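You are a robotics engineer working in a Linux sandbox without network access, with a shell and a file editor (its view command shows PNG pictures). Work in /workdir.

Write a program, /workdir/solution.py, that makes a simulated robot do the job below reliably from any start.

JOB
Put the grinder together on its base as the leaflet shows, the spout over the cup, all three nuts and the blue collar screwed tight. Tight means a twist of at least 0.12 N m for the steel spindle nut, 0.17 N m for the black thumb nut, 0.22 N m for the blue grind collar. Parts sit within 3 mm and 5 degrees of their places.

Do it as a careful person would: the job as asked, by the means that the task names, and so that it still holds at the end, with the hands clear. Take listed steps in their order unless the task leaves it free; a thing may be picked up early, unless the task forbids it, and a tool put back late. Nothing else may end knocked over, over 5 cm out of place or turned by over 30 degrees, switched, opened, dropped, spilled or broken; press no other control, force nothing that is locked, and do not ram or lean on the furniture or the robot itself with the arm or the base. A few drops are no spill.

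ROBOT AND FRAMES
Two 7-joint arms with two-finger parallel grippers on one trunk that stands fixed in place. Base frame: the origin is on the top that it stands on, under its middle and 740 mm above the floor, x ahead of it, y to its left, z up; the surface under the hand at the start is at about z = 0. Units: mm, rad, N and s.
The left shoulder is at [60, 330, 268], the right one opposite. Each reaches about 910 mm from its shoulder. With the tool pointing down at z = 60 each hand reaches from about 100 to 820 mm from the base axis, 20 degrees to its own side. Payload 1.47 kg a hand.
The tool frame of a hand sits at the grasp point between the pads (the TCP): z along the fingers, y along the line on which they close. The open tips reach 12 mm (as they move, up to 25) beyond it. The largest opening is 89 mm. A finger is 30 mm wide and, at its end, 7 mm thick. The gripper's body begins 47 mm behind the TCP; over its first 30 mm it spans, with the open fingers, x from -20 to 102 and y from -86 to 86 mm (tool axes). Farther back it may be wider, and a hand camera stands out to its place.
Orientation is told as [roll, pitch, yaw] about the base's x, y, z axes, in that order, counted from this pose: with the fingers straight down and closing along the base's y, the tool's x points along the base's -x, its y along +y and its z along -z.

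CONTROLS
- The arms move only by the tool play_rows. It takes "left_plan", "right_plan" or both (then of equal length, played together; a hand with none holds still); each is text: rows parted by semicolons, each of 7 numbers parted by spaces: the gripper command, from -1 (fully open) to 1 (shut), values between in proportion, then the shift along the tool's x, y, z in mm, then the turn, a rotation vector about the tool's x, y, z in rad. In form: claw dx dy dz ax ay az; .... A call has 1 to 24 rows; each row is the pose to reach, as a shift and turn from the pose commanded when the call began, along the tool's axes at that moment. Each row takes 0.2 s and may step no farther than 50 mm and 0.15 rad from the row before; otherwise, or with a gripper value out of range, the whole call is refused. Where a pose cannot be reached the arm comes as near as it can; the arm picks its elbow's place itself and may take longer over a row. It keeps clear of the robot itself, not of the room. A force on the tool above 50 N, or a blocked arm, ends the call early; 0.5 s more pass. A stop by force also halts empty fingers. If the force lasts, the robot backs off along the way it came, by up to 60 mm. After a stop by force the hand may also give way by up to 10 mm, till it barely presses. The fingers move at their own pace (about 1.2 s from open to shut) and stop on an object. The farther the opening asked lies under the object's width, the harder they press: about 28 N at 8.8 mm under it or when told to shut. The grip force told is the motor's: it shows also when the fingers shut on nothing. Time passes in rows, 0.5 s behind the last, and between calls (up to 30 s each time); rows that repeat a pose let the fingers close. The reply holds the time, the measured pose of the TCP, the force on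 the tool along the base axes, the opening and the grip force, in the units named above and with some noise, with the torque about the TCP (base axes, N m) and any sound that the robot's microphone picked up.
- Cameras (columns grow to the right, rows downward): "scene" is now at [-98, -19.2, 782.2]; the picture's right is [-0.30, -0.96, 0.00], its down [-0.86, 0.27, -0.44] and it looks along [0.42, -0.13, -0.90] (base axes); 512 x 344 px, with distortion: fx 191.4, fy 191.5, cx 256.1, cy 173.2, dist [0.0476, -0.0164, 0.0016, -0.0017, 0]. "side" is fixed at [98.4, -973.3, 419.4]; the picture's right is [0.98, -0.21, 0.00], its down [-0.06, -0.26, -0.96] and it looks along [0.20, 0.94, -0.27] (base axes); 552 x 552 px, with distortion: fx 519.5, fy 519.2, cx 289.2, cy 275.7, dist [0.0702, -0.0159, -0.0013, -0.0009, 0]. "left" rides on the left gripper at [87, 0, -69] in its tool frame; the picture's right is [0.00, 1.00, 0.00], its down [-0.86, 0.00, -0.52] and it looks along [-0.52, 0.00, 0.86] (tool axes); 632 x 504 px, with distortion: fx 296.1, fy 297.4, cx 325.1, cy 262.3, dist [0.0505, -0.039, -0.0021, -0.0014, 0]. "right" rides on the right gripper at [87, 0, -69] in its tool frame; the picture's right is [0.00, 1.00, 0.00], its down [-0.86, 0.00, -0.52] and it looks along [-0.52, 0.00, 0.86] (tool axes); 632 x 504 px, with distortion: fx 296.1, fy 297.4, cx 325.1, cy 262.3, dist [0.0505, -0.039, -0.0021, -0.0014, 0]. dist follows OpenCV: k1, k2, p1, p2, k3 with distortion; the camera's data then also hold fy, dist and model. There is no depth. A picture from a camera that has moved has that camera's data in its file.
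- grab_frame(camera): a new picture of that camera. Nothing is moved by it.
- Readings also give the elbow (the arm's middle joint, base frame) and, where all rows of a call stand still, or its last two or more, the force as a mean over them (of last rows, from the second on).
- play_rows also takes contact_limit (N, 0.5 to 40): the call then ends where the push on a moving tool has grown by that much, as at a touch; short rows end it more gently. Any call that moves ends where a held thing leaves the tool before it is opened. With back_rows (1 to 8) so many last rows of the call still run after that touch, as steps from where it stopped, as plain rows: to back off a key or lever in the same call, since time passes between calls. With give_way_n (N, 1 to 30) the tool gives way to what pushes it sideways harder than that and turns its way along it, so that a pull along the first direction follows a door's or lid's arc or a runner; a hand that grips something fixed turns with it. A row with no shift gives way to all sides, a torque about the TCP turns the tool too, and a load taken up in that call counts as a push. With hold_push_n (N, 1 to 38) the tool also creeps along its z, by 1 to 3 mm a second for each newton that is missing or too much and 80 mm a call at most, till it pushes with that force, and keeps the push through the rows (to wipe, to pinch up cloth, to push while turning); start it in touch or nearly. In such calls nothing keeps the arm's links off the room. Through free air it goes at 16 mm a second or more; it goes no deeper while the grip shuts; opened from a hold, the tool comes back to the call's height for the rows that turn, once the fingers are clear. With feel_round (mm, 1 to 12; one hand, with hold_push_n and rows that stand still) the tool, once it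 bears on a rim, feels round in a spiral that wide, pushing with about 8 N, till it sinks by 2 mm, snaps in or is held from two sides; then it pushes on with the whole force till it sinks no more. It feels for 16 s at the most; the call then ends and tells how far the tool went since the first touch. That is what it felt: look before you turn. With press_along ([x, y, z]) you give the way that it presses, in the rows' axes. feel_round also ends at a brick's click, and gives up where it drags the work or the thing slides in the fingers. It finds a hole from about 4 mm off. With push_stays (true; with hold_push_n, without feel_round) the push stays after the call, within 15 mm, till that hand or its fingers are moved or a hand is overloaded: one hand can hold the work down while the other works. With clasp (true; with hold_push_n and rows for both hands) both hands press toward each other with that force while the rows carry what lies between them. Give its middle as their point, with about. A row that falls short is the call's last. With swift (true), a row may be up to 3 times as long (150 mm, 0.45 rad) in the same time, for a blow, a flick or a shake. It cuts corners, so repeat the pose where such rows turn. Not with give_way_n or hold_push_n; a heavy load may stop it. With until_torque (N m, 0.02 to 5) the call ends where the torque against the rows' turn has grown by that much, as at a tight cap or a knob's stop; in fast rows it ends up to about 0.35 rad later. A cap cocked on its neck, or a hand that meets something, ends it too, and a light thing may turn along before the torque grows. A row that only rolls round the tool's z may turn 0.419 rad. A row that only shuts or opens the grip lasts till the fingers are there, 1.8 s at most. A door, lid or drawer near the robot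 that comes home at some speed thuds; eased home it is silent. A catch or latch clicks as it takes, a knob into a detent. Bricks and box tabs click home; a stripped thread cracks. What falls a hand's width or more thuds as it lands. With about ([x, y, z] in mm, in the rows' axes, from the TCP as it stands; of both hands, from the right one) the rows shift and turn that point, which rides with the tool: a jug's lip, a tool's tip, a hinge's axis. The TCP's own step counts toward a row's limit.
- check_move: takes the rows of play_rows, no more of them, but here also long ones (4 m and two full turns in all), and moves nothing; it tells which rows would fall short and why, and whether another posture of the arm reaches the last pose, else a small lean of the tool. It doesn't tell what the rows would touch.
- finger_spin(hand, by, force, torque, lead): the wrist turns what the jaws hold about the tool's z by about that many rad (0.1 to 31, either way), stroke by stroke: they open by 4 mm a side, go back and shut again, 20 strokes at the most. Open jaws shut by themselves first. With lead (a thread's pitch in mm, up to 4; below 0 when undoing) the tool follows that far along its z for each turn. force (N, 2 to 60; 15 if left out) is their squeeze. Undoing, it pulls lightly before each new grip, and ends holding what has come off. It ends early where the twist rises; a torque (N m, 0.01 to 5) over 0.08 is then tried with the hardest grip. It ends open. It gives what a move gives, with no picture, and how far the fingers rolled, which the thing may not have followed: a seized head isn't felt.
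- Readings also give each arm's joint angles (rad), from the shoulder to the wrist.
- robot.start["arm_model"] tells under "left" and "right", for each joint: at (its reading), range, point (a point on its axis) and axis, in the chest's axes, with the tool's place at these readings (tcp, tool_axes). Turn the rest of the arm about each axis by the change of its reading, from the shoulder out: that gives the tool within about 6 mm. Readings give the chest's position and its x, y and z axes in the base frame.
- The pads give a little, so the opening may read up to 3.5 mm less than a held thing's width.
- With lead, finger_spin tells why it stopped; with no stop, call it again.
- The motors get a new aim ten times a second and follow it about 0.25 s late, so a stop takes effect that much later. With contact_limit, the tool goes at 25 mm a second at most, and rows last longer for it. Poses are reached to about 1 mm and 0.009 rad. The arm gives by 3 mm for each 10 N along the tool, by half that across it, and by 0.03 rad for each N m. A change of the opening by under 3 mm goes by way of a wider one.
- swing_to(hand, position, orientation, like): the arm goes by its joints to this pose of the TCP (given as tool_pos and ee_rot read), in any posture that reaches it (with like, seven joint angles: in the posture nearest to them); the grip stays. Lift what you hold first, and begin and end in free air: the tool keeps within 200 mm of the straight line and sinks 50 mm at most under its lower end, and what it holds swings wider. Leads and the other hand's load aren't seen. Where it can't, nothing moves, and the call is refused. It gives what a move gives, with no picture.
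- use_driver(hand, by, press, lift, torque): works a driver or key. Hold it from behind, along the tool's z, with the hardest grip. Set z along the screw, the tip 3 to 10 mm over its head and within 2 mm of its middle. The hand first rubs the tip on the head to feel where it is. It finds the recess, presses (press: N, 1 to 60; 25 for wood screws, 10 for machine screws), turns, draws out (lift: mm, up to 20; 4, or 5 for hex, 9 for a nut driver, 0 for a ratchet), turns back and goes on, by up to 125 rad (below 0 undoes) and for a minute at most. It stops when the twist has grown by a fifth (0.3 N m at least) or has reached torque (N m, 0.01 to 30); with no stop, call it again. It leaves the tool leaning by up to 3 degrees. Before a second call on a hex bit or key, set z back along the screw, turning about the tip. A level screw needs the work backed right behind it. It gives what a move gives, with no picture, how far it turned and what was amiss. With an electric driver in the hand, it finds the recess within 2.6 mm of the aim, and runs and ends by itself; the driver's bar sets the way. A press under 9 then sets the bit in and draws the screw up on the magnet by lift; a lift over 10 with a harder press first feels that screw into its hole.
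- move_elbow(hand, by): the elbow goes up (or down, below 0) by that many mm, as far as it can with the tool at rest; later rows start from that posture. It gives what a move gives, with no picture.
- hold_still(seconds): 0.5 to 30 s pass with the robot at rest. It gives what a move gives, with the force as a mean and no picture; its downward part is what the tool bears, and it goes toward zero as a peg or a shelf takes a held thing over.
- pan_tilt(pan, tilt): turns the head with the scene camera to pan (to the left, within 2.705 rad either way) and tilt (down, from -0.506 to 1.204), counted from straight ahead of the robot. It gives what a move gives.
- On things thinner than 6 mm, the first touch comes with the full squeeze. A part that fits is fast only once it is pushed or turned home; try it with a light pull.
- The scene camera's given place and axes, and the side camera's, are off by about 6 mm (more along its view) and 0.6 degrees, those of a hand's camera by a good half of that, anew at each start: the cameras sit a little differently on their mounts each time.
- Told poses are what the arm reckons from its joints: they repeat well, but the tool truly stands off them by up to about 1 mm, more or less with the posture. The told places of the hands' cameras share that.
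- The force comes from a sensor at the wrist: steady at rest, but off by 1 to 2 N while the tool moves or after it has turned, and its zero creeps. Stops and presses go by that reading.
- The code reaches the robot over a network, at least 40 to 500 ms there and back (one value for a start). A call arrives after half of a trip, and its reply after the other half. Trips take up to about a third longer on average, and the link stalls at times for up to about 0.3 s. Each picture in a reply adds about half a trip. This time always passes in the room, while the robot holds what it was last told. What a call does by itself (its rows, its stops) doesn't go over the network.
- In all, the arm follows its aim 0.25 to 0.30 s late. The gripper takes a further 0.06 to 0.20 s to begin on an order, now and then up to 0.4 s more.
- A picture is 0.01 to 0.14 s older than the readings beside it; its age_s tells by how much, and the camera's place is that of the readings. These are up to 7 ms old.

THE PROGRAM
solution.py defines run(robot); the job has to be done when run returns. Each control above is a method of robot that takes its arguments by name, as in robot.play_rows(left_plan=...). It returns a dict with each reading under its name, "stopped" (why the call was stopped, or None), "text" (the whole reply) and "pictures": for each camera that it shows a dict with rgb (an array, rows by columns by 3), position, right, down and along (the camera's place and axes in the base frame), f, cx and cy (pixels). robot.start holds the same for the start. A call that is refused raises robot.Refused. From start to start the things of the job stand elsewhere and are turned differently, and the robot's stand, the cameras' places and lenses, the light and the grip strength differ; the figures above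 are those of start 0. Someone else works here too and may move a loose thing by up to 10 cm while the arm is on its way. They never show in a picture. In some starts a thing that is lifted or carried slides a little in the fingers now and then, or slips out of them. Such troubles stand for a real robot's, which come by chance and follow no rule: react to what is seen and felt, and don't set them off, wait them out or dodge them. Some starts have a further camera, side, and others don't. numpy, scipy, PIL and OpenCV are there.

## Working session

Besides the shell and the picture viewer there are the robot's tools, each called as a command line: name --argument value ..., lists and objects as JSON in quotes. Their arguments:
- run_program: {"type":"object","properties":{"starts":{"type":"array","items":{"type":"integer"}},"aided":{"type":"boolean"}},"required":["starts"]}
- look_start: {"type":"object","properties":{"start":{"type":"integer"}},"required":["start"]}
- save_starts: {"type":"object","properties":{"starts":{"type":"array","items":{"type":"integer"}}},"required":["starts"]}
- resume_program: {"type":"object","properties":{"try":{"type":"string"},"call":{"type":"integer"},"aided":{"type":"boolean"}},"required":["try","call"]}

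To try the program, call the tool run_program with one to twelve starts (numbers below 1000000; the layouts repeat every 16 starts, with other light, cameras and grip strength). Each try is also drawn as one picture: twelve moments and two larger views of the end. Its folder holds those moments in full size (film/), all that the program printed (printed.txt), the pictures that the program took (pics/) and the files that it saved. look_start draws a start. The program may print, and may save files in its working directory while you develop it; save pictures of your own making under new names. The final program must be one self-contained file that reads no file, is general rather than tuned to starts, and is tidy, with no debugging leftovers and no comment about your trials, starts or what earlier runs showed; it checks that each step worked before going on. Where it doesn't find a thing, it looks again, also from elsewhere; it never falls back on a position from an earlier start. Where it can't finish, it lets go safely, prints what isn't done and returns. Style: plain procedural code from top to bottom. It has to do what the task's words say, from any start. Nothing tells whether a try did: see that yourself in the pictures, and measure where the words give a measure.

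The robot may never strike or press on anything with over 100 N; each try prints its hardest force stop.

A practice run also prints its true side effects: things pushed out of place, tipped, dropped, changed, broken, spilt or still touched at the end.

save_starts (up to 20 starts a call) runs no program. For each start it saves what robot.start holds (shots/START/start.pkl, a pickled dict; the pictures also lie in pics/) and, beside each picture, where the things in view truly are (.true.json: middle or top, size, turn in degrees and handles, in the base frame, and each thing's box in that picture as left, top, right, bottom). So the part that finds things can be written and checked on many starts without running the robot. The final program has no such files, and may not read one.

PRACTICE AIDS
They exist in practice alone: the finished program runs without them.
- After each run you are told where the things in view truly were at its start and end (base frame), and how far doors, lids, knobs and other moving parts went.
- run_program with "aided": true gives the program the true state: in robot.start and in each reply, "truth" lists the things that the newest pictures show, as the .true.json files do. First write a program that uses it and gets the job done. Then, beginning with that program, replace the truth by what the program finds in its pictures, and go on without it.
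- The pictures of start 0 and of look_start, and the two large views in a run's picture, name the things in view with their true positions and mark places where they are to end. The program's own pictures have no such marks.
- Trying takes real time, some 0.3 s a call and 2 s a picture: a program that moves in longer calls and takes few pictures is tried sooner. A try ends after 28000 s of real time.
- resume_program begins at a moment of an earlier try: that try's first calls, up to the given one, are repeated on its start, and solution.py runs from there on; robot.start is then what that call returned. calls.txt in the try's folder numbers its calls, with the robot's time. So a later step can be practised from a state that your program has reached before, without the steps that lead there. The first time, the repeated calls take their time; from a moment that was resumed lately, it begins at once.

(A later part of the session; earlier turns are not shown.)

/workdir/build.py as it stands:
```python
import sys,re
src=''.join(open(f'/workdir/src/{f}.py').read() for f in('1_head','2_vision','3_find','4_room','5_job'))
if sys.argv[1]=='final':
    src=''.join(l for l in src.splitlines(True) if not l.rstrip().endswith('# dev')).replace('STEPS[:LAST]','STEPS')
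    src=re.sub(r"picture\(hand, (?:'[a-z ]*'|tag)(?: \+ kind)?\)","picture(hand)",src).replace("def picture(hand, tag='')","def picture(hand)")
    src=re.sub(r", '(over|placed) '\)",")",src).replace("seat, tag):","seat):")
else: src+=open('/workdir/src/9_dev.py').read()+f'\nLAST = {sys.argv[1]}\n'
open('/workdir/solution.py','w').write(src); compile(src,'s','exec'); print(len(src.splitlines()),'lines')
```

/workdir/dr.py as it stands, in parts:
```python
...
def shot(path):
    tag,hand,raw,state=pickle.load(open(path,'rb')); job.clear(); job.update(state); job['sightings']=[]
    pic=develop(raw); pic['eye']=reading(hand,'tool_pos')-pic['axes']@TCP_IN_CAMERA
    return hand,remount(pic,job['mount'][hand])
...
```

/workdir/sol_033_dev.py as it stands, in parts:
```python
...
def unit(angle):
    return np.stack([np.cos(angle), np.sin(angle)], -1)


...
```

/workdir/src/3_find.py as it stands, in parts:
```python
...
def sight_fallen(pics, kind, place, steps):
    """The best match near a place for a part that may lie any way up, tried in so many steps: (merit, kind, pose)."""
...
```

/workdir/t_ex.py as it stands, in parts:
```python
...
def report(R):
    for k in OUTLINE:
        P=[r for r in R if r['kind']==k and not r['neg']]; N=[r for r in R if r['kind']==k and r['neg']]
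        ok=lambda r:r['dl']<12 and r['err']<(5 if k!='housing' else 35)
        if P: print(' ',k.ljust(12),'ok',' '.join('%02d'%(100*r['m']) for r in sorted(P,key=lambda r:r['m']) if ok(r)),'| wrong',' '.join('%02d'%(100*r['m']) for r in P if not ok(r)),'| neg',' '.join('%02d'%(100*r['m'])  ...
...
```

```bash
cd /workdir && cat src/2_vision.py
```

```text
# ---------------------------------------------------------------- geometry

def unit(angle):
    return np.stack([np.cos(angle), np.sin(angle)], -1)


def wrap(angle):
    return (angle + np.pi) % (2 * np.pi) - np.pi


def heading(vector):
    return np.arctan2(vector[1], vector[0])


def turn(rotation_vector):
    return cv2.Rodrigues(np.array(rotation_vector, float))[0]


def with_z(xy, z):
    xy = np.asarray(xy, float)
    return np.concatenate([xy, np.broadcast_to(z, xy.shape[:-1])[..., None]], -1)


def upright(xy, z=0.0, yaw=0.0):
    """A pose is a thing's foot, its lean about x and about y, and then its yaw."""
    return np.array([xy[0], xy[1], z, 0, 0, yaw])


def axes_of(pose):
    return turn((0, 0, pose[5])) @ turn((pose[3], pose[4], 0))


def to_world(pose, points):
    return np.asarray(points) @ axes_of(pose).T + pose[:3]


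def to_local(pose, points):
    return (np.asarray(points) - pose[:3]) @ axes_of(pose)


def grid(centre, reach, cell):
    steps = cell * np.arange(-int(reach / cell), int(reach / cell) + 1)
    return np.stack(np.meshgrid(centre[0] + steps, centre[1] + steps), -1)


def radius_of(kind):
    return max(OUTLINE[kind])[0]


def height_of(kind):
    return max(z for _, z in OUTLINE[kind])


def middle(kind, pose):
    return to_world(pose, (0, 0, height_of(kind) / 2))


def apart(kind, pose, xy):
    return np.linalg.norm(middle(kind, pose)[:2] - xy)


def hull(kind, pose):
    """Points round the rims of a part, and at the tips of the housing's wings and spout."""
    points = [with_z(r * AROUND[::3], z) for r, z in OUTLINE[kind] if r > 6]
    if kind == 'housing':
        points += [[(x, side * y, 0) for side in (-1, 1)] for x, y in ((13, 79), (-13, 79), (-76, 11), (-52, 11))]
    return to_world(pose, np.concatenate(points))


def lowest(kind, pose):
    return hull(kind, pose)[:, 2].min()


def toppled(pose):
    return abs(pose[4]) > 0.1


def on_its_side(pose):
    return abs(np.sin(pose[4])) > 0.5


def resting(kind, place, lean, yaw):
    """The pose of a part that rests at this lean with its middle over the place."""
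    pose = np.array([0, 0, 0, 0, lean, yaw], float)
    pose[:3] = place - with_z(middle(kind, pose)[:2], lowest(kind, pose))
    return pose


# ---------------------------------------------------------------- pictures

def develop(raw):
    """Undistort a picture and note its grain and its camera."""
    lens = np.array([[raw['f'], 0, raw['cx']], [0, raw['fy'], raw['cy']], [0, 0, 1]])
    maps = cv2.initUndistortRectifyMap(lens, np.array(raw['dist'], float), None, lens,
                                       raw['rgb'].shape[1::-1], cv2.CV_32FC1)
    image = cv2.remap(raw['rgb'], *maps, cv2.INTER_CUBIC, borderMode=cv2.BORDER_REPLICATE)
    rows = image[::7].astype(np.float32)
    grain = np.median(np.linalg.norm(rows[:, 2:] - rows[:, :-2], axis=-1))
    axes = Rotation.from_matrix(np.c_[raw['right'], raw['down'], raw['along']]).as_matrix()
    return dict(image=image, grain=max(grain, 1.5), lens=lens, axes=axes, eye=np.array(raw['position'], float))


def remount(pic, mount):
    """The same picture with its camera shifted and turned along its own axes."""
    return dict(pic, eye=pic['eye'] + pic['axes'] @ mount[:3], axes=pic['axes'] @ turn(mount[3:]))


def project(pic, points):
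    rays = (points - pic['eye']) @ pic['axes'] @ pic['lens'].T
    return rays[..., :2] / np.maximum(rays[..., 2:], 1e-3)


def in_frame(pic, pixels, above_fingers=False):
    rows, columns = pic['image'].shape[:2]
    if above_fingers:
        rows = pic['lens'][1, 2] + 0.15 * pic['lens'][1, 1]
    return (pixels > 5).all(-1) & (pixels[..., 0] < columns - 6) & (pixels[..., 1] < rows - 6)


def sample(pic, pixels):
    flat = pixels.reshape(len(pixels), -1, 2).astype(np.float32)
    colours = cv2.remap(pic['image'].astype(np.float32), flat, None, cv2.INTER_CUBIC,
                        borderMode=cv2.BORDER_REPLICATE)
    return colours.reshape(*pixels.shape[:-1], -1)


def plan_view(pic, cells, z):
    """The picture laid on the level plane at height z, one pixel for each cell of a grid."""
    cell = cells[0, 1, 0] - cells[0, 0, 0]
    plane = np.c_[[cell, 0, 0], [0, cell, 0], with_z(cells[0, 0], z) - pic['eye']]
    view = cv2.warpPerspective(pic['image'], pic['lens'] @ pic['axes'].T @ plane, cells.shape[1::-1],
                               flags=cv2.INTER_CUBIC | cv2.WARP_INVERSE_MAP, borderMode=cv2.BORDER_REPLICATE)
    return view.astype(np.float32)


def edge_field(view, grain):
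    """Which way the edges run at each pixel: the cosine and the sine of twice their normal's angle."""
    view = cv2.GaussianBlur(np.float32(view), (0, 0), 0.7)
    dx, dy = (cv2.Sobel(view, -1, *order, scale=1 / 8) for order in ((1, 0), (0, 1)))
    xx, yy, xy = (cv2.GaussianBlur((a * b).sum(-1), (0, 0), 0.6) for a, b in ((dx, dx), (dy, dy), (dx, dy)))
    return np.dstack([xx - yy, 2 * xy]) / np.float32(xx + yy + (0.25 * grain) ** 2)[..., None]


# ---------------------------------------------------------------- edge models
# An edge model takes the camera's place in the thing's own frame and gives
# curves of CURVE points each, and which of those points can be seen.

CURVE = 48
AROUND = unit(np.linspace(0, 2 * np.pi, CURVE, endpoint=False))


def unhidden(kind, curves, eye):
    """Which points the round body of this kind does not hide from the eye."""
    if kind == 'hopper':
        return np.ones(curves.shape[:-1], bool)
    solid = np.zeros((640, 160), np.uint8)
    cv2.fillPoly(solid, [np.int32(np.round((np.array(OUTLINE[kind]) + (0, 2)) * 4))], 1)
    solid = cv2.erode(solid, np.ones((3, 3), np.uint8))
    rays = eye - curves
    rays /= np.linalg.norm(rays, axis=-1, keepdims=True)
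    path = curves[..., None, :] + rays[..., None, :] * np.geomspace(0.8, 70, 32)[:, None]
    column = np.minimum(np.hypot(path[..., 0], path[..., 1]) * 4 + 0.5, 159).astype(int)
    row = np.clip((path[..., 2] + 2) * 4 + 0.5, 0, 639).astype(int)
    return ~solid[row, column].any(-1)


def skin(kind, eye):
    """Points along and beside those rims of a part that the eye sees."""
    corners = np.array(OUTLINE[kind], float)
    section = [corner + step * unit(heading(neighbour - corner)) for shift in (-1, 1) for step in (0.3, 1, 1.7)
               for corner, neighbour in zip(corners, np.roll(corners, shift, 0))]
    points = np.concatenate([with_z(r * unit(np.arange(0, 2 * np.pi, 1 / r)), z) for r, z in section if r > 2])
    return points[unhidden(kind, points, eye)]


def round_edges(kind, eye):
    corners = OUTLINE[kind]
    curves = [with_z(r * AROUND, z) for r, z in dict.fromkeys(corners) if r > 0]
    distance = np.hypot(*eye[:2])
    for (r, low), (r_high, high) in zip(corners, corners[1:]):
        if high - low > 6 and r > 0:
            grazing = (r + (r_high - r) * (eye[2] - low) / (high - low)) / (distance + 1e-6)
            for side in (-1, 1) if abs(grazing) < 0.8 else ():
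                way = unit(heading(eye) + side * np.arccos(grazing))
                curves.append(np.linspace(with_z(r * way, low + 1), with_z(r_high * way, high - 1), CURVE))
    curves = np.array(curves)
    return curves, unhidden(kind, curves, eye)


def part_edges(kind, eye):
    curves, seen = round_edges(kind, eye)
    if kind != 'housing':
        return curves, seen
    wings = []
    for side in (-1, 1):
        wings.append(with_z(3.5 * AROUND + (0, side * STUD_OFFSET), 6))
        wings.append(np.linspace((-11, side * 79, 6), (11, side * 79, 6), CURVE))
        wings += [np.linspace((x, side * 34, 6), (x, side * 77, 6), CURVE) for x in (-13, 13)]
    wings = np.array(wings)
    return np.concatenate([curves, wings]), np.concatenate([seen, unhidden(kind, wings, eye)])


def box_edges(eye):
    """The outline of the base's rounded top, as seen from above it."""
    curves, seen = [], []
    for across in (0, 1):
        for side in (-1, 1):
            centre = np.array([BOX_HALF[across], BOX_TOP]) - BOX_ROUND
            sight = np.array([side * eye[across], eye[2]]) - centre
            out, z = centre + BOX_ROUND * unit(heading(sight) - np.pi / 2)
            line = np.zeros((CURVE, 3))
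            line[:, across] = side * out
            line[:, 1 - across] = np.linspace(-1, 1, CURVE) * (BOX_HALF[1 - across] - 8)
            line[:, 2] = z
            curves.append(line)
            seen.append(np.full(CURVE, sight[0] < BOX_ROUND - 2))
    return np.array(curves), np.array(seen)


def joined(*pieces):
    return tuple(np.concatenate(piece) for piece in zip(*pieces))


def studded_box_edges(eye):
    pieces = [box_edges(eye)]
    for side in (-1, 1):
        place = np.array([0, side * STUD_OFFSET, 0])
        curves, seen = round_edges('stud', eye - place)
        pieces.append((curves + place, seen))
    return joined(*pieces)


def bare_base_edges(eye):
    return joined(studded_box_edges(eye), round_edges('spindle', eye))


# ---------------------------------------------------------------- fitting

def nearest_edges(pic, pixels, span):
    """For each point of the curves: the normal, the offset to the edge along it, and the edge's clarity."""
    along = np.gradient(pixels, axis=1)
    spacing = np.linalg.norm(along, axis=-1) + 1e-9
    along /= spacing[..., None]
    normal = along[..., ::-1] * (1, -1)
    steps = np.arange(-span - 1.5, span + 1.6, 0.5)
    across = pixels[..., None, :] + steps[:, None] * normal[..., None, :]
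    colours = sum(sample(pic, across + k * along[..., None, :]) for k in (-1.2, 0, 1.2)) / 3
    colours = uniform_filter1d(colours, 3, axis=1)
    slope = np.linalg.norm(colours[..., 3:, :] - colours[..., :-3, :], axis=-1)
    steps = steps[3:] - 0.75
    before, here, after = slope[..., :-2], slope[..., 1:-1], slope[..., 2:]
    offsets = steps[1:-1] + 0.25 * np.clip((after - before) / np.maximum(2 * here - before - after, 1e-6), -1, 1)
    merit = here * ((here >= before) & (here >= after)) * np.exp(-(offsets / span) ** 2)
    best = merit.argmax(-1)[..., None]
    strength = np.take_along_axis(here * (merit > 0), best, -1)[..., 0] / pic['grain']
    clarity = strength ** 2 / (strength ** 2 + 1.5 ** 2)
    return normal, np.take_along_axis(offsets, best, -1)[..., 0], clarity, np.minimum(spacing, 4) ** 0.5


def fit(pics, model, start, slack, spans=(3, 2, 1.5, 1.5)):
    """Move an edge model onto the edges in the pictures.

    start is a pose, or a pose followed by a change of the camera's mount; slack
    is how far each of its numbers may be off. Returns the fitted numbers and
    the share of the model that lies on clear edges.
    """
    def pixels_at(pic, curves, numbers):
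        return project(remount(pic, numbers[6:]) if len(numbers) > 6 else pic, to_world(numbers, curves))

    nudges = np.diag(slack)[np.flatnonzero(slack)].astype(float)
    change = np.zeros(len(nudges))
    for span in spans:
        numbers = start + change @ nudges
        rows = []
        for pic in pics:
            curves, seen = model(to_local(numbers, pic['eye']))
            pixels = pixels_at(pic, curves, numbers)
            seen = seen & in_frame(pic, pixels)
            normal, offset, clarity, length = nearest_edges(pic, pixels, span)
            slopes = [((pixels_at(pic, curves, numbers + 0.01 * nudge) - pixels) * normal).sum(-1) * 100
                      for nudge in nudges]
            rows.append(np.stack([offset, clarity, length, *slopes], -1)[seen])
        rows = np.concatenate(rows)
        if len(rows) < 20:
            return start, 0.0
        offset, clarity, length, slopes = *rows[:, :3].T, rows[:, 3:]
        miss = offset
        for scale in span * np.array([1, 0.6, 0.4, 0.3, 0.3]):
            weighted = slopes.T * (clarity * length / (1 + (miss / scale) ** 2) ** 2)
            step = np.linalg.solve(weighted @ slopes + np.eye(len(change)), weighted @ offset - change)
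            miss = offset - slopes @ step
        change += step
    return start + change @ nudges, np.average(clarity * np.exp(-(miss / 0.9) ** 2), weights=length)


def best(fits):
    return max(fits, key=lambda fitted: fitted[1])


def fit_part(pics, kind, start, slack, spans=(3, 2, 1.5, 1.5)):
    return fit(pics, lambda eye: part_edges(kind, eye), start, slack, spans)
```

```bash
cd /workdir && cat src/4_room.py src/9_dev.py; cat x_drop3.py; cat t_ex.py mk_exam.py
```

```text
# ---------------------------------------------------------------- room
# Obstacles are upright cylinders: rows of x, y, radius and top. A stance of a
# hand is x, y, z of the TCP, the bearing of its camera, and its tilt that way.

def part_cylinders(kind, pose):
    radius = np.hypot(radius_of(kind), np.sin(pose[4]) * height_of(kind) / 2)
    cylinders = [(*middle(kind, pose)[:2], radius, hull(kind, pose)[:, 2].max())]
    if kind == 'housing':
        limbs = [(0, y, 12) for y in (-68, -44, 44, 68)] + [(-61, 0, 22), (-42, 0, 22)]
        cylinders += [(x, y, 16, z) for x, y, z in to_world(pose, limbs)]
    return np.array(cylinders)


def grinder_cylinders():
    box = [(x, y, 12, BOX_TOP) for x in np.linspace(-39, 39, 5) for y in np.linspace(-74, 74, 9)]
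    box += [(-CUP_OFFSET, 0, 42, 14), (0, 0, 24, 84.7), (0, 0, 5, 143)]
    box += [(0, side * STUD_OFFSET, 5, 98) for side in (-1, 1)]
    fitted = [part_cylinders(kind, upright(seat, z)) for kind, seat, z in job['fitted']]
    cylinders = np.concatenate([box, *fitted])
    return np.c_[to_world(job['base'], with_z(cylinders[:, :2], 0))[:, :2], cylinders[:, 2:]]


def robot_cylinders():
    """The trunk and, for each arm, the flange, the column and the plugs behind it."""
    feet = [(x - back, y, radius, top) for x, y in SHOULDER.values()
            for back, radius, top in ((0, 63, 15), (0, 46, 300), (70, 32, 60))]
    return np.array([*feet, (0, 0, 30, 500)])


def clearance(points, cylinders):
    points = points.reshape(-1, 1, 3)
    beside = np.linalg.norm(points[..., :2] - cylinders[:, :2], axis=-1) - cylinders[:, 2]
    return np.maximum(beside, points[..., 2] - cylinders[:, 3]).min()


def behind_base(points):
    return to_local(job['base'], points)[..., 0]


def leaflet_height(points):
    """The leaflet leans back behind the base: its height under these points, below zero in front of it."""
    return np.minimum(1.5 * (behind_base(points) - 190), 270)


def near_wall(points):
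    return behind_base(points).max() > 395


def tool_axes(stance):
    cos, sin = unit(stance[3])
    return np.array([[cos, sin, 0], [sin, -cos, 0], [0, 0, -1]]) @ turn([0, stance[4], 0])


def tip_length(gap):
    """How far the fingertips reach beyond the TCP at this opening."""
    return np.sqrt(55 ** 2 - (gap / 2 - 9) ** 2) - 30


def hand_points(stance, gap):
    """Points on the fingers, the gripper's body, the camera and the wrist."""
    tip = tip_length(gap)
    fingers = [(x, side * (gap / 2 + out), z) for x in (-15, 0, 15) for side in (-1, 1)
               for out, z in ((0, tip), (7, tip), (14, tip - 20), (27, tip - 46), (42, -47))]
    camera = [(x, y, -47) for x in (40, 60, 80, 102) for y in (-22, 0, 22)]
    wrist = [with_z(48 * AROUND[::4], z) for z in (-120, -165, -210, -255)]
    body = with_z(AROUND[::4] * (38, 55), -77)
    plug = [(-54, y, -80) for y in (-20, 0, 20)]
    return np.concatenate([fingers, camera, body, plug, *wrist]) @ tool_axes(stance).T + stance[:3]


def load_points(stance):
    return (job['load']['foot'] + job['load']['shape']) @ tool_axes(stance).T + stance[:3]


def carrying(hand):
    return job['load'] is not None and job['load']['hand'] == hand


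def headroom(hand, stance):
    """The lowest TCP height at which the hand and its load pass well over everything there."""
    points = hand_points(stance, job['opening'][hand])
    if carrying(hand):
        points = np.concatenate([points, load_points(stance)])
    cylinders = grinder_cylinders()
    near = np.linalg.norm(points[:, None, :2] - cylinders[:, :2], axis=-1) < cylinders[:, 2] + 20
    under = np.maximum((near * cylinders[:, 3]).max(-1), leaflet_height(points)).clip(height_of('hopper'))
    return stance[2] + (under + 14 - points[:, 2]).max()


def loose_parts():
    """Give each loose part the best sighting that overlaps no better one. A fallen part may lean on another."""
    wanted, parts, taken = list(job['loose']), [], np.array([(0, 0, 0, 0)])
    for _, kind, pose in sorted(job['sightings'], key=lambda sighting: -sighting[0] * FAVOURED.get(sighting[1], 1)):
        if kind in wanted:
            own = part_cylinders(kind, pose)
            gaps = np.linalg.norm(own[:, None, :2] - taken[:, :2], axis=-1) - taken[:, 2]
            if (gaps - own[:, None, 2] * (kind not in job['fallen'])).min() > -5:
                wanted.remove(kind)
                parts.append((kind, pose))
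                taken = np.concatenate([taken, own])
    return parts


def obstacles(but_at=(np.inf, np.inf)):
    """Everything on the table except the part at this place."""
    parts = [part_cylinders(kind, pose) for kind, pose in loose_parts() if apart(kind, pose, but_at) > 15]
    return np.concatenate([grinder_cylinders(), robot_cylinders(), *parts])


# ---------------------------------------------------------------- moving

def command(control, **arguments):
    reply = getattr(job['robot'], control)(**arguments)
    open('replies.txt', 'a').write(f"\n>>> {control} {str(arguments)[:1800]}\n{reply['text']}\n")  # dev
    if 'clock' in reply:
        job['readings'] = reply
    if reply.get('stopped'): note('  stop', control, reply['stopped'][:150])  # dev
    if 'sound' in reply['text'] or 'microphone' in reply['text']: note('  SOUND', [l for l in reply['text'].split('\n') if 'sound' in l or 'micro' in l])  # dev
    return reply


def reading(hand, name):
    return np.array(job['readings'][f'{hand}_{name}'], float)


def tool_now(hand):
    axes = Rotation.from_euler('xyz', reading(hand, 'ee_rot')).as_matrix() * (-1, 1, -1)
    return reading(hand, 'tool_pos'), axes


def stance_now(hand):
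    position, axes = tool_now(hand)
    return np.array([*position, heading(axes[:, 1]) + np.pi / 2, np.arcsin(axes[2, 0])])


def plan_text(hand, moves):
    claw = np.clip(1 - 2 * job['opening'][hand] / OPEN, -1, 1)
    return {f'{hand}_plan': '; '.join(' '.join(f'{value:.4f}' for value in (claw, *move)) for move in moves)}


def moves_to(hand, stances):
    position, axes = tool_now(hand)
    return [(*(stance[:3] - position) @ axes, *Rotation.from_matrix(axes.T @ tool_axes(stance)).as_rotvec())
            for stance in stances]


def play(hand, moves, **guards):
    return command('play_rows', **plan_text(hand, moves), **guards)['stopped']


def stay(hand, **guards):
    return play(hand, np.zeros((2, 6)), **guards)


def set_fingers(hand, gap):
    job['opening'][hand] = gap
    stay(hand)


def come_to(hand, stance, within):
    miss = stance_now(hand) - stance
    return np.linalg.norm(miss[:3]) < within and abs(wrap(miss[3])) < within / 60


def follow(hand, stances, step=42, **guards):
    """Go through the stances in straight lines, as far as the arm can. Returns why it was stopped, if it was."""
    while True:
        corners = np.array([stance_now(hand), *stances])
        corners[:, 3] = np.unwrap(corners[:, 3])
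        path = []
        for start, end in zip(corners, corners[1:]):
            rows = max(np.linalg.norm((end - start)[:3]) / step, np.linalg.norm((end - start)[3:]) / 0.13)
            path += list(np.linspace(start, end, int(rows) + 2)[1:])
        piece, stances = path[:23], path[23:]
        stopped = play(hand, moves_to(hand, piece + piece[-1:]), **guards)
        if stopped or not stances or not come_to(hand, piece[-1], 30):
            return stopped


def lower(hand, stance, limit=4):
    """Go gently down to the stance, or till something is touched."""
    follow(hand, [stance], step=6, contact_limit=limit)


def at_height(stance, z):
    return np.array([stance[0], stance[1], z, stance[3], stance[4]])


def drawn_back(stance, by):
    return np.r_[stance[:3] - by * tool_axes(stance)[:, 2], stance[3:]]


def bearing(hand, xy):
    return heading(xy[:2] - SHOULDER[hand])


def reach_to(hand, xy):
    return np.linalg.norm(xy[:2] - SHOULDER[hand])


def nearer_hand(xy):
    return min(SHOULDER, key=lambda hand: reach_to(hand, xy))


def wrist_reach(hand, stance):
    return reach_to(hand, stance[:3] - HAND_LENGTH * tool_axes(stance)[:, 2])


def arc(hand, start, goal):
    """Stances from start to goal round the shoulder, the way that the wrist can roll and as far out as it needs."""
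    ends = np.array([[bearing(hand, end), reach_to(hand, end), end[2], wrap(end[3] - bearing(hand, end)), end[4]]
                     for end in (start, goal)])
    roll = -INWARD[hand] * reading(hand, 'joint angles')[6]
    ends[0, 3] = roll + wrap(ends[0, 3] - roll)
    sweep, stretch, _, twist, lean = ends[1] - ends[0]
    count = int(max(np.hypot(sweep * ends[:, 1].max(), stretch) / 36, np.hypot(sweep + twist, lean) / 0.125)) + 2
    way = np.linspace(*ends, count)
    for step in way[1:-1]:
        ahead, aside = HAND_LENGTH * np.sin(step[4]) * unit(step[3])
        step[1] = max(step[1], ahead + np.sqrt(max(NEAREST_WRIST ** 2 - aside ** 2, 0)))
    return np.array([(*SHOULDER[hand] + reach * unit(angle), z, angle + roll, tilt)
                     for angle, reach, z, roll, tilt in way])


def round_the_cup(path):
    """The same way, bent so that it does not cross the cup."""
    u, v, _ = to_local(job['base'], path[:, :3]).T
    if job['fitted'] and u[0] < -CUP_OFFSET / 2 < u[-1]:
        side = np.sign(v[np.argmin(abs(u + CUP_OFFSET))])
        berth = np.sqrt(np.maximum(75 ** 2 - (u + CUP_OFFSET) ** 2, 0))
        v[1:-1] = np.where(berth > 0, side * np.maximum(side * v, berth), v)[1:-1]
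        path[:, :2] = to_world(job['base'], np.c_[u, v, u])[:, :2]
    return path


def out_to(hand, stance, reach):
    """The stance, moved away from the shoulder if it is nearer than this."""
    return np.r_[SHOULDER[hand] + max(reach_to(hand, stance), reach) * unit(bearing(hand, stance)), stance[2:]]


def route(hand, goal):
    """Stances from here to the goal that pass over everything. A load is carried no higher than it needs.

    There is no room for the hand right under the shoulder, so it goes in and out of there on a slant.
    """
    now = stance_now(hand)
    path = arc(hand, out_to(hand, now, NEAREST), out_to(hand, goal, NEAREST))
    if carrying(hand):
        path = round_the_cup(path)
        path[1:-1, 2] = 0
    needed = np.maximum(maximum_filter([headroom(hand, stance) for stance in path], 3), path[:, 2])
    path[:, 2] = np.minimum(np.maximum.accumulate(needed), np.maximum.accumulate(needed[::-1])[::-1])
    if reach_to(hand, now) < NEAREST:
        path = np.r_[[drawn_back(now, 25)], path]
    elif path[0, 2] < now[2] + 3:
        path = path[1:]
    return [*path, goal] if np.linalg.norm((path[-1] - goal)[:3]) > 1 else [*path[:-1], goal]


def in_reach(hand, stances):
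    stances = stances[:-3][::len(stances) // 20 + 1] + stances[-3:]
    try:
        text = command('check_move', **plan_text(hand, moves_to(hand, stances)))['text']
    except job['robot'].Refused:
        return False
    if 'fall short' in text: note('  check', stances[-1], text[:200])  # dev
    return 'fall short' not in text


def ranked(options):
    """The stances of (merit, stance) options, the best first."""
    return [stance for _, stance in sorted(options, key=lambda option: -option[0])]


def first_in_reach(hand, stances):
    """The first of the stances that the arm can come to, or None. Those like one that fails are passed over."""
    for _ in range(25):
        if stances and in_reach(hand, route(hand, drawn_back(stances[0], 25)) + [drawn_back(stances[0], 5)]):
            return stances[0]
        stances = [stance for stance in stances if (abs(stance - stances[0]) > (60, 60, 60, 0.5, 0.1)).any()]
    return None


def travel(hand, goal):
    """Returns whether the hand came to the goal. An arm that falls short is straightened and sent once more."""
    for again in (False, True):
        if again:
            straighten(hand)
        if follow(hand, route(hand, goal)):
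            return False
        if come_to(hand, goal, 6):
            return True
        note('  travel miss', hand, goal, stance_now(hand) - goal, reading(hand, 'joint angles'))  # dev
    return False


def descend(hand, stance):
    """Come down to a stance from over everything, ready to stop at a touch."""
    above = out_to(hand, stance, NEAREST)
    travel(hand, at_height(above, max(headroom(hand, above), stance[2])))
    follow(hand, [stance], step=12, contact_limit=8)


def swing(hand, stance):
    """Go by the joints to a stance in free air, ending with the elbow up. Returns whether that was possible."""
    reach = reach_to(hand, stance)
    like = [INWARD[hand] * bearing(hand, stance), np.interp(reach, (150, 370, 700), (-0.8, -0.25, 1.0)), 0,
            np.interp(reach, (150, 370, 700), (2.9, 2.4, 0.9)), 0, 1,
            -INWARD[hand] * wrap(stance[3] - bearing(hand, stance))]
    orientation = Rotation.from_matrix(tool_axes(stance) * (-1, 1, -1)).as_euler('xyz')
    try:
        return not command('swing_to', hand=hand, position=stance[:3].tolist(), orientation=orientation.tolist(),
                           like=[float(angle) for angle in like])['stopped']
    except job['robot'].Refused:
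        note('  swing refused', hand, stance)  # dev
        return False


def straighten(hand):
    """Bring the elbow back to the top, high over the table, at an easy reach and away from the trunk."""
    stance = stance_now(hand)
    inward = min(INWARD[hand] * bearing(hand, stance), FARTHEST_IN)
    stance[:2] = high_stance(hand, inward, np.clip(reach_to(hand, stance), 235, 620))[:2]
    stance[4] *= carrying(hand)
    stance[2] = max(stance[2], headroom(hand, stance) + 50)
    before = reading(hand, 'joint angles')  # dev
    follow(hand, route(hand, stance))
    swing(hand, stance)
    note('  straighten', before, reading(hand, 'joint angles'))  # dev


def tidy_elbow(hand):
    """Straighten an arm whose elbow has wandered. Returns whether it had."""
    wandered = abs(reading(hand, 'joint angles')[[2, 4]]).max() > 0.4
    if wandered:
        straighten(hand)
    return wandered


def high_stance(hand, inward, reach, tilt=0.0):
    angle = INWARD[hand] * inward
    return np.array([*SHOULDER[hand] + reach * unit(angle), HIGH, angle, tilt])


def clear_of_wall(hand, inward, reach):
    """Whether the hand can swing out to this bearing without coming near the wall."""
    return not any(near_wall(hand_points(high_stance(hand, angle, reach), OPEN)) for angle in np.linspace(1, inward, 9))


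def parking(hand):
    inward = next((angle for angle in np.arange(-0.7, 1, 0.2) if clear_of_wall(hand, angle, 260)), 1)
    return high_stance(hand, inward, 260)


def park(hand):
    goal = parking(hand)
    if np.linalg.norm((stance_now(hand) - goal)[:3]) > 20:
        job['opening'][hand] = OPEN
        if not (travel(hand, goal) or travel(hand, goal)):
            raise RuntimeError(f'the {hand} arm cannot be moved out of the way')
        tidy_elbow(hand)


def take_turn(hand):
    park('left' if hand == 'right' else 'right')
    tidy_elbow(hand)


import pickle, time
np.set_printoptions(precision=2, suppress=True, linewidth=250, legacy='1.25')
T0 = time.time()


def note(*words):
    print(f"[{job['readings']['clock']:.0f}]", *words, file=open("notes.txt", "a"), flush=True)


def keep(tag, hand, raw):
    job['shots'] = job.get('shots', 0) + 1
    state = {k: v for k, v in job.items() if k not in ('robot', 'readings', 'sightings')}
    if state['load']: state['load'] = {k: v for k, v in state['load'].items() if k not in ('pixels', 'pattern')}
    state['readings'] = {k: v for k, v in job['readings'].items() if k not in ('pictures', 'arm_model')}
    pickle.dump((tag, hand, dict(raw), state), open(f"s{job['shots']:03d}_{tag.replace(' ', '_')}.pkl", 'wb'))

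_command = command
def command(control, **arguments):
    reply = _command(control, **arguments)
    if 'truth' in reply and control == 'grab_frame': job['truth'] = reply['truth']
    return reply

NAME = {'cup':'copper grounds cup','bush':'brass bush','sweeper':'white sweeper wheel','cone':'cone burr','worm':'green feed worm','spindle nut':'steel spindle nut','housing':'burr housing','thumb nut':'black thumb nut','ring':'grey ring burr','collar':'blue grind collar','seal':'red throat seal','hopper':'clear bean hopper','guard':'yellow finger guard','lid':'black hopper lid'}

def drop_on_way(hand, goal, rng):
    corners = np.array([stance_now(hand), *route(hand, goal)])
    corners[:, 3] = np.unwrap(corners[:, 3])
    path = []
    for start, end in zip(corners, corners[1:]):
        rows = max(np.linalg.norm((end - start)[:3]) / 42, np.linalg.norm((end - start)[3:]) / 0.13)
        path += list(np.linspace(start, end, int(rows) + 2)[1:])
    k = int(rng.integers(1, min(len(path), 19)))
    moves = moves_to(hand, (path + 4 * path[-1:])[:k + 5])
    claw = 1 - 2 * min(job['load']['width'] + 14, OPEN) / OPEN
    text = '; '.join(' '.join(f'{v:.4f}' for v in (1 if i < k else claw, *m)) for i, m in enumerate(moves))
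    job['opening'][hand] = job['load']['width'] + 14
    stopped = command('play_rows', **{hand + '_plan': text})['stopped']
    return k, len(path), load_points(path[k]).mean(0), stopped


def truth_of(kind):
    return [(np.round(t['centre']), t['tilt'], np.round(to_local(job['base'], t['centre'])[:2])) for t in job['truth'] if t['name'].startswith(NAME[kind])]


_screw = screw_home
def screw_home(hand, kind):
    if kind == 'collar': _screw(hand, kind)
THREAD['spindle nut'] = (1, 138.6, 0.12); THREAD['thumb nut'] = (1, 92.3, 0.17)

_keep = keep
def keep(tag, hand, raw):
    _keep(tag, hand, raw)
    if tag == 'survey' and job.get('dropped'): note('   view', stance_now(hand), truth_of(job['dropped']))
    if job.get('dropped'):
        job['budget'] -= 1
        if job['budget'] < 0:
            job['dropped'] = None
            raise RuntimeError('over budget')

def run(robot):
    job.update(robot=robot, readings=robot.start, base=None, load=None, fitted=[], sightings=[], misses=[], fallen=set(),
               loose=[step[0] for step in STEPS], opening=dict.fromkeys(SHOULDER, OPEN), mount={hand: np.zeros(6) for hand in SHOULDER})
    job['failed_grips'] = []
    get_ready()
    rng = np.random.default_rng(int(job['base'][0] * 1000))
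    building = True
    for kind, seat, entry, rest, host in STEPS:
        job['dropped'] = None
        try:
            if rng.random() < 0.6 and job['readings']['clock'] < 2300:
                note('PART', kind)
                hand = pick_up(kind)
                goal = np.array([*seat_xy((0, 0) if kind != 'cup' else (-57, 0)), 215, work_yaw(kind), 0])
                k, n, at, stopped = drop_on_way(hand, goal, rng)
                note('DROP', kind, 'row', k, 'of', n, 'at', at, to_local(job['base'], at)[:2], 'real' if stopped else '')
                job['dropped'], job['budget'] = kind, 55
                t0 = job['readings']['clock']
                give_up_load()
                first = truth_of(kind)
                pick_up(kind)
                note('RECOVERED', kind, first, round(job['readings']['clock'] - t0))
                print('recovered', kind, [f[1] for f in first], round(job['readings']['clock'] - t0))
                job['dropped'] = None
                if not building: set_down()
            if building:
                fit_on(kind, seat, entry, rest, host)
        except (RuntimeError, robot.Refused) as e:
            note('FAILED', kind, e); print('FAILED', kind, e)
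            building = False
            job['dropped'] = None
            if job['load']: set_down()
            job['fallen'].discard(kind)
    withdraw()
from dr import *
import dr,sys,collections
from multiprocessing import Pool
C=pickle.load(open('exam.pkl','rb')); rng=np.random.default_rng(0); rng.shuffle(C)
cnt=collections.Counter(); D=[]
for c in C:
    key=(c['kind'],isinstance(c['truth'],str)); cnt[key]+=1
    if cnt[key]<=(5 if key[1] else 19 if c['kind']=='ring' else 9): c['off']=rng.uniform(-7,7,2); D.append(c)
def rest_leans(kind):
    corners=np.float32(OUTLINE[kind]); pts=cv2.convexHull(np.r_[corners,corners*np.float32((-1,1))])[:,0]
    sides=np.roll(pts,-1,0)-pts
    return [np.arctan2(z,r) for r,z in sides if z>0 and np.hypot(r,z)>7]
def variant(pics,kind,place,steps,floor=0,rest=0,top=1,blur=.6,fitfloor=0):
    fields = [cv2.GaussianBlur(edge_field(pic['image'], max(pic['grain'],floor*(kind!='hopper'))), (0, 0),
                               blur * pic['lens'][0, 0] / np.linalg.norm(pic['eye'] - place)) for pic in pics]
    if fitfloor and kind!='hopper': pics=[dict(p,grain=max(p['grain'],fitfloor)) for p in pics]
    shifts = with_z(grid((0, 0), 0.6 * radius_of(kind) + 5, 1.5), 0).reshape(-1, 3)
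    sightings = []
    leans=np.linspace(0, np.pi, steps + 1)
    if rest:
        for l in rest_leans(kind)[::-1]:
            i=np.argmin(abs(leans-l))
            if 0<i<steps: leans[i]=l
    for lean in leans[:steps // 2 + 1 if kind in EITHER_WAY_UP else None]:
        aslant = np.sin(lean) > 0.1
        turns = aslant or kind == 'housing'
        trials = []
        for yaw in np.linspace(0, 2 * np.pi, 5 * steps if turns else 1, endpoint=False):
            pose = resting(kind, place, lean, yaw)
            scores = np.mean([outline_scores(*view, kind, pose, shifts) for view in zip(pics, fields)], 0)
            trials.append((pose + np.r_[shifts[scores.argmax()], 0, 0, 0], scores.max()))
        sc=np.array([t[1] for t in trials]); peaks=np.flatnonzero(sc==maximum_filter(sc,5,mode='wrap'))
        for i in peaks[np.argsort(-sc[peaks])][:top]:
            pose, strength = trials[i]
            slack = [2, 2, 3 * (len(pics) > 1), 0, 0.15 * aslant, 0.1 * turns]
            pose, quality = fit_part(pics, kind, pose, slack, (6, 4, 3, 2, 1.5))
            pose[4] *= toppled(pose)
            merit = np.cbrt(strength * quality ** 2) * skin_match(pics[0], kind, pose)
            sightings.append((merit * (1 - 0.1 * aslant), kind, pose))
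    return max(sightings, key=lambda sighting: sighting[0])
def one(a):
    c,opt=a; pics=[shot(p)[1] for p in c['paths']]; neg=isinstance(c['truth'],str); t=c['got'] if neg else c['truth'][0]
    place=with_z(t[:2]+c['off'],BOX_TOP*(t[2]>BOX_TOP))
    m,k,pose=(variant(pics,c['kind'],place,8,**opt) if opt is not None else sight_fallen(pics,c['kind'],place,8))
    lean=abs(wrap(pose[4]))*57.3; tl=0 if neg else c['truth'][1]
    if k in EITHER_WAY_UP or k=='cup': lean,tl=min(lean,180-lean),min(tl,180-tl)
    return dict(kind=k,neg=neg,m=m,err=np.linalg.norm(middle(k,pose)[:2]-t[:2]),dl=abs(lean-tl),tl=tl,path=c['paths'][0],pose=pose,low=lowest(k,pose))
def report(R):
    for k in OUTLINE:
        P=[r for r in R if r['kind']==k and not r['neg']]; N=[r for r in R if r['kind']==k and r['neg']]
        ok=lambda r:r['dl']<12 and r['err']<(5 if k!='housing' else 35)
        if P: print(' ',k.ljust(12),'ok',' '.join('%02d'%(100*r['m']) for r in sorted(P,key=lambda r:r['m']) if ok(r)),'| wrong',' '.join('%02d'%(100*r['m']) for r in P if not ok(r)),'| neg',' '.join('%02d'%(100*r['m']) for r in sorted(N,key=lambda r:-r['m'])))
if __name__=='__main__':
    if sys.argv[1]=='leans':
        for k in GRIP: print(k,np.round(np.degrees(rest_leans(k))))
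        sys.exit()
    for a in sys.argv[1:]:
        t0=time.time()
        with Pool(2) as P: R=P.map(one,[(c,eval(a)) for c in D],chunksize=2)
        print(a,len(R),round(time.time()-t0)); report(R); pickle.dump(R,open('ex_last.pkl','wb')); sys.stdout.flush()
from dr import *
import re
NAME={v:k for k,v in KIND.items()}
cases=[]
for d in sorted(glob.glob('runs/02[2-5]_*')+glob.glob('runs/03[12]_*')):
    if not os.path.exists(d+'/notes.txt'): continue
    L=open(d+'/notes.txt').read().split('\n')
    if not any('examined' in l for l in L): continue
    S=[]
    for p in sorted(glob.glob(d+'/s[0-9]*_close_*.pkl')):
        tag,hand,raw,state=pickle.load(open(p,'rb')); S.append((state['readings']['clock'],p,tag[6:],state.get('truth')))
    at=lambda c:min(range(len(S)),key=lambda i:abs(S[i][0]-c))
    for n,l in enumerate(L):
        m=re.match(r'\[(\d+)\]\s+close ',l)
        if m: first=at(int(m[1]))
        m=re.match(r'\[(\d+)\]\s+examined (\S+) \[\s*(\S+)\s+(\S+)\s+(\S+)\s*\] lean (-?\d+)',l)
        if m:
            i=at(int(m[1])); kind=S[i][2]; got=np.array([float(m[k]) for k in(3,4,5)]); truth=None
            if S[i][3] is not None:
                T=[t for j in (first,i-1,i) for t in (S[j][3] or []) if t['name'].startswith(NAME[kind]) and np.linalg.norm(np.array(t['centre'][:2])-got[:2])<35]
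                truth=(np.array(T[-1]['centre'],float),T[-1]['tilt']) if T else 'none'
            elif '032_start77' in d and kind=='ring':
                truth=(np.array([182,114,27.]),81) if np.linalg.norm(got[:2]-(182,114))<35 else 'none'
            elif any('grip '+kind in x for x in L[n+1:n+3]): truth=(got,int(m[6]))
            if truth is not None: cases.append(dict(paths=[S[j][1] for j in(first,i-1,i)],kind=kind,got=got,truth=truth,merit=float(m[2]),lean=int(m[6])))
pickle.dump(cases,open('exam.pkl','wb'))
import collections
print(collections.Counter((c['kind'],c['truth']=='none' if isinstance(c['truth'],str) else False) for c in cases))
```

```bash
cd /workdir && python3 build.py 15 && cat dr.py | head -40 && cat > t_ex2.py <<'E'
from t_ex import *
if __name__=='__main__':
    S=[c for c in D if c['kind'] in('hopper','housing')]
    with Pool(2) as P: R=P.map(one,[(c,None) for c in S],chunksize=1)
    report(R)
    for r in R:
        if not r['neg']: print(r['kind'],round(r['m'],2),round(r['err'],1),round(r['dl']),r['tl'],r['path'][5:30])
E
time python3 t_ex2.py
```

```text
1753 lines
# dev env for looking at pictures dumped by a run
from dv import *
import dv
G=dv.__dict__
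for f in('4_room','5_job'): exec(open(f'/workdir/src/{f}.py').read(),G)
def note(*w): print(*w)
G['note']=note
globals().update({k:v for k,v in G.items() if not k.startswith('__')})
def shot(path):
    tag,hand,raw,state=pickle.load(open(path,'rb')); job.clear(); job.update(state); job['sightings']=[]
    pic=develop(raw); pic['eye']=reading(hand,'tool_pos')-pic['axes']@TCP_IN_CAMERA
    return hand,remount(pic,job['mount'][hand])
def shots(run,pat='*'): return sorted(glob.glob(f'/workdir/runs/{run}/s[0-9]*_{pat}.pkl'))
def save(ims,cols,name='a'):
    h=max(i.shape[0] for i in ims); w=max(i.shape[1] for i in ims); rows=-(-len(ims)//cols)
    out=np.zeros((rows*h,cols*w,3),'uint8')
    for k,i in enumerate(ims): out[k//cols*h:k//cols*h+i.shape[0],k%cols*w:k%cols*w+i.shape[1]]=i
    cv2.imwrite(f'/workdir/v/{name}.png',out)
  housing      ok 38 41 42 42 43 49 73 75 | wrong  | neg 73
  hopper       ok 38 42 42 45 48 51 56 81 | wrong 27 | neg 19 17 17 13 12
housing 0.44 3.5 1 90 023_start0/s192_close_hou
hopper 0.45 1.2 0 69 023_start0/s359_close_hop
housing 0.75 20.6 0 0 023_start12/s116_close_ho
hopper 0.42 1.6 0 69 023_start12/s336_close_ho
hopper 0.42 1.4 0 0 023_start12/s341_close_ho
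housing 0.73 20.8 0 0 023_start0/s205_close_hou
housing 0.43 4.5 1 90 023_start0/s200_close_hou
housing 0.39 17.1 0 0 023_start5/s149_close_hou
hopper 0.51 0.7 0 0 023_start10/s413_close_ho
housing 0.42 0.8 1 90 023_start0/s196_close_hou
hopper 0.81 0.0 0 0 022_start62/s137_close_ho
housing 0.5 19.0 0 0 023_start10/s321_close_ho
housing 0.42 4.3 1 90 023_start0/s188_close_hou
hopper 0.49 0.0 0 0 031_start66/s110_close_ho
hopper 0.27 5.2 90 69 023_start2/s505_close_hop
hopper 0.39 0.5 0 90 023_start0/s355_close_hop
hopper 0.56 1.0 0 69 023_start5/s311_close_hop
real	2m33.323s
user	4m12.365s
sys	0m43.918s
```

```bash
cd /workdir && grep -n "housing" runs/033_start70/notes.txt | head -20; ls runs/033_start70 | grep housing | head -30
```

```text
8:[93] stock [('seal', [168.0, 157.0], 0.92), ('sweeper', [207.0, -407.0], 0.71), ('guard', [286.0, 148.0], 0.82), ('spindle nut', [538.0, -424.0], 0.8), ('bush', [220.0, -324.0], 0.78), ('thumb nut', [472.0, 19.0], 0.76), ('collar', [465.0, -278.0], 0.75), ('lid', [474.0, -126.0], 0.75), ('cone', [332.0, -322.0], 0.72), ('cup', [177.0, -43.0], 0.73), ('thumb nut', [205.0, 28.0], 0.72), ('worm', [158.0, -290.0], 0.71), ('ring', [181.0, 284.0], 0.66), ('housing', [419.0, 159.0], 0.64), ('hopper', [310.0, -420.0], 0.49)]
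19:[133]   close [191.55 -76.84] [(0.87, 'cup', [-0.3, -0.4], 0, 0), (0.79, 'cup', [-0.3, -0.4], 0, 0), (0.24, 'housing', [-3.3, -0.0], 0, 0)]
171:[560] PART housing
173:[576]   close [419.15 159.06] [(0.75, 'housing', [0.7, -0.6], 0, 0), (0.32, 'ring', [3.1, -0.2], 0, 0), (0.27, 'lid', [0.2, 4.4], 0, 0), (0.27, 'lid', [3.0, -4.4], 0, 0)]
174:[576]   grip housing left r 399 roll -2.2 tilt 0.0 room 74
177:[587] DROP housing row 4 of 26 at [422.97 127.33 107.06] [ 72.29 227.08] 
178:[589]   LOST housing between [419.81 158.42] [418.4   81.58]
183:[616]   close [419.11 128.99] [(0.74, 'housing', [0.5, -0.3], 0, 0), (0.36, 'ring', [3.9, 1.4], 0, 0), (0.23, 'housing', [33.6, 55.5], 29, 96), (0.23, 'housing', [13.7, -13.5], 21, 45)]
186:[635]   grip housing left r 412 roll 1.2 tilt 0.0 room 56
189:[662] RECOVERED housing [(array([436., 143.,  28.]), 0, array([ 85., 243.]))] 75
190:[662] STEP housing
s094_close_housing.pkl
s095_low_housing.pkl
s096_shut_housing.pkl
s099_close_housing.pkl
s100_close_housing.pkl
s101_close_housing.pkl
s102_low_housing.pkl
s103_shut_housing.pkl
s104_over_housing.pkl
s105_above_housing.pkl
s106_placed_housing.pkl
```

```bash
cd /workdir && cat > t_hy.py <<'E'
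from dr import *
pics=[shot(f'runs/033_start70/s{n:03d}_close_housing.pkl')[1] for n in (99,100,101)]
m,k,pose=sight_fallen(pics,'housing',np.array([419,129,0.]),8)
print(m,pose, 'spout dir', -unit(pose[5]), 'truth dir', (np.array([436,143])-pose[:2])/np.linalg.norm(np.array([436,143])-pose[:2]))
E
python3 t_hy.py; sed -n 1,60p seg33.sh; ./seg33.sh 033 69 "spindle nut" 1 200 | head -70
```

```text
0.7248069458863146 [419.76 128.57   1.53   0.     0.     3.9 ] spout dir [0.73 0.69] truth dir [0.75 0.66]
#!/bin/bash
# run start kind nth
awk -v k="DROP $3" -v n=${4:-1} 'index($0,k){c++; if(c==n)f=1} f{print} f&&/RECOVERED|FAILED/{exit}' runs/$1_start$2/notes.txt | grep -v 'straighten\|view\|  stop play' | cut -c1-${5:-190}
[499] DROP spindle nut row 5 of 10 at [ 407.24 -160.54  128.14] [ 57.67 -60.28] 
[500]   LOST spindle nut between [ 465.05 -267.81] [ 349.89 -101.42]
[516]   close [ 410.28 -160.65] [(0.72, 'spindle nut', [0.4, -0.6], 0, 0), (0.63, 'spindle nut', [0.4, -0.6], 0, 0), (0.38, 'spindle nut', [-48.4, -108.2], 10, 89), (0.32, 'spindle nut', [-4.0, 138.6]
[530]   examined 0.51 [ 410.55 -161.04    6.14] lean 0 lowest -0.4
[530]     truth [([411.0, -161.0, 7.0], 0)]
[530]   grip spindle nut right r 389 roll -1.2 tilt 0.0 room -5
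[536]   low [ -0.23   0.12 102.4 ] dz 73.4 shift [ 0.79 -0.09  0.  ] 0.55
[544]   close [ 410.55 -161.04] [(0.45, 'spindle nut', [9.2, -0.0], 10, 102), (0.37, 'spindle nut', [22.6, -119.2], 10, 92), (0.24, 'spindle nut', [22.1, -91.2], 10, 86)]
[554]   examined 0.27 [ 411.65 -161.25    7.24] lean 14 lowest -0.8
[554]     truth [([411.0, -161.0, 7.0], 0)]
[568]   close [ 86.24 -16.36] [(0.42, 'spindle nut', [-50.0, -8.9], 10, 99), (0.3, 'spindle nut', [152.1, -50.6], 10, 91), (0.27, 'spindle nut', [116.8, -32.7], 0, 0), (0.25, 'spindle nut', [93.4, 25.
[572]   travel miss right [ 36.27 -25.26 105.57   0.25   0.  ] [66.43 42.66  1.33  2.94  0.  ] [ 1.04 -0.21  0.41  2.63  0.13  0.71 -1.84]
[578]   travel miss right [ 36.27 -25.26 105.57   0.25   0.  ] [46.33 19.16 16.23  1.25  0.  ] [ 1.11 -0.36  0.41  2.7   0.2   0.77 -0.15]
[582]   travel miss right [ 36.27 -25.26 105.57   0.25   0.  ] [24.43  5.56  9.53  0.28  0.  ] [ 1.23 -0.39  0.36  2.76  0.2   0.75  0.89]
[586]   travel miss right [ 36.27 -25.26 105.57   0.25   0.  ] [15.53  1.16  4.43  0.04  0.01] [ 1.34 -0.38  0.28  2.78  0.14  0.74  1.21]
[587]   travel miss right [ 36.27 -25.26 105.57   0.25   0.  ] [15.73  1.36  4.73  0.04  0.01] [ 1.34 -0.38  0.28  2.78  0.15  0.74  1.2 ]
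[590]   travel miss right [ 36.27 -25.26 105.57   0.25   0.  ] [14.43 -0.04  4.93  0.01 -0.  ] [ 1.3  -0.38  0.32  2.77  0.17  0.75  1.22]
[590]   examined 0.34 [ 40.43 -21.08   9.02] lean 70 lowest -1.8
[590]     truth [([411.0, -161.0, 7.0], 0)]
[600]   close [351.41 -27.53] [(0.55, 'spindle nut', [-78.3, -20.5], 10, 69), (0.34, 'spindle nut', [-50.5, -2.0], 89, 79), (0.29, 'spindle nut', [64.2, -137.7], 10, 99), (0.29, 'spindle nut', [136.0,
[616]   examined 0.3 [301.28 -29.74  90.04] lean 64 lowest 79.3
[616]     truth [([411.0, -161.0, 7.0], 0)]
[628]   close [299.26 -26.58] [(0.4, 'spindle nut', [76.6, -158.4], 89, 92), (0.22, 'spindle nut', [-7.1, -133.3], 10, 94)]
[638]   examined 0.28 [310.49 -13.87  90.53] lean 87 lowest 80.2
[651]   examined 0.27 [289.43 -22.46  88.63] lean 61 lowest 78.0
[651]     truth [([411.0, -161.0, 7.0], 0)]
[668]   close [ 395.31 -241.96] [(0.43, 'spindle nut', [149.2, -30.0], 5, 46), (0.42, 'spindle nut', [-107.9, 55.6], 10, 90)]
[686]   examined 0.29 [ 401.51 -253.44   12.31] lean 67 lowest 1.6
[686]     truth [([411.0, -161.0, 7.0], 0)]
[696]   close [323.36  -4.67] [(0.43, 'spindle nut', [-48.7, -48.4], 10, 106), (0.41, 'spindle nut', [-140.3, -35.2], 5, 52), (0.28, 'spindle nut', [-50.6, -44.7], 0, 0)]
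[712]   examined 0.4 [332.15  -7.66  89.8 ] lean 85 lowest 79.3
[724]   examined 0.23 [314.3    3.39  88.23] lean 90 lowest 78.0
[724]     truth [([411.0, -161.0, 7.0], 0)]
[742]   close [ 287.38 -186.35] [(0.42, 'spindle nut', [-63.9, 61.1], 10, 103), (0.36, 'spindle nut', [-105.0, 128.2], 16, 120), (0.32, 'spindle nut', [88.6, -6.7], 89, 90), (0.26, 'spindle nut', [-98
[764]   examined 0.22 [ 292.86 -176.44   13.2 ] lean 89 lowest 2.9
[764]     truth [([411.0, -161.0, 7.0], 0)]
[785]   close [ 410.37 -160.94] [(0.38, 'spindle nut', [23.6, -120.6], 10, 94), (0.28, 'spindle nut', [9.1, -1.5], 10, 101), (0.23, 'spindle nut', [34.8, -89.6], 10, 86)]
[794]   examined 0.28 [ 411.81 -161.22    7.71] lean 12 lowest -0.2
[794]     truth [([411.0, -161.0, 7.0], 0)]
[808]   close [183.5  -48.24] [(0.32, 'housing', [-28.5, 3.0], 0, 0), (0.26, 'spindle nut', [-1.2, -4.2], 10, 95), (0.24, 'spindle nut', [-78.4, 50.6], 0, 0), (0.22, 'spindle nut', [0.4, 1.5], 0, 0)]
[819]   examined 0.23 [180.6  -47.84   9.08] lean 120 lowest -3.0
[819]     truth [([411.0, -161.0, 7.0], 0)]
[833]   close [ 340.07 -179.55] [(0.43, 'spindle nut', [91.5, -95.3], 10, 89), (0.39, 'spindle nut', [46.0, -8.4], 89, 101), (0.38, 'spindle nut', [-58.0, 29.6], 10, 101), (0.3, 'spindle nut', [-59.5,
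[846]   examined 0.25 [ 382.79 -184.42   89.08] lean 80 lowest 78.4
[846]     truth [([411.0, -161.0, 7.0], 0)]
[858]   close [ 282.09 -149.91] [(0.23, 'spindle nut', [86.9, -78.9], 0, 0), (0.23, 'spindle nut', [-6.8, -1.5], 0, 0), (0.23, 'spindle nut', [-19.8, 1.4], 0, 0)]
[877]   examined 0.29 [ 275.2  -145.72    9.91] lean 87 lowest -0.5
[889]   examined 0.25 [ 268.36 -142.69   10.18] lean 93 lowest -0.3
[889]     truth [([411.0, -161.0, 7.0], 0)]
[894] FAILED spindle nut over budget
```

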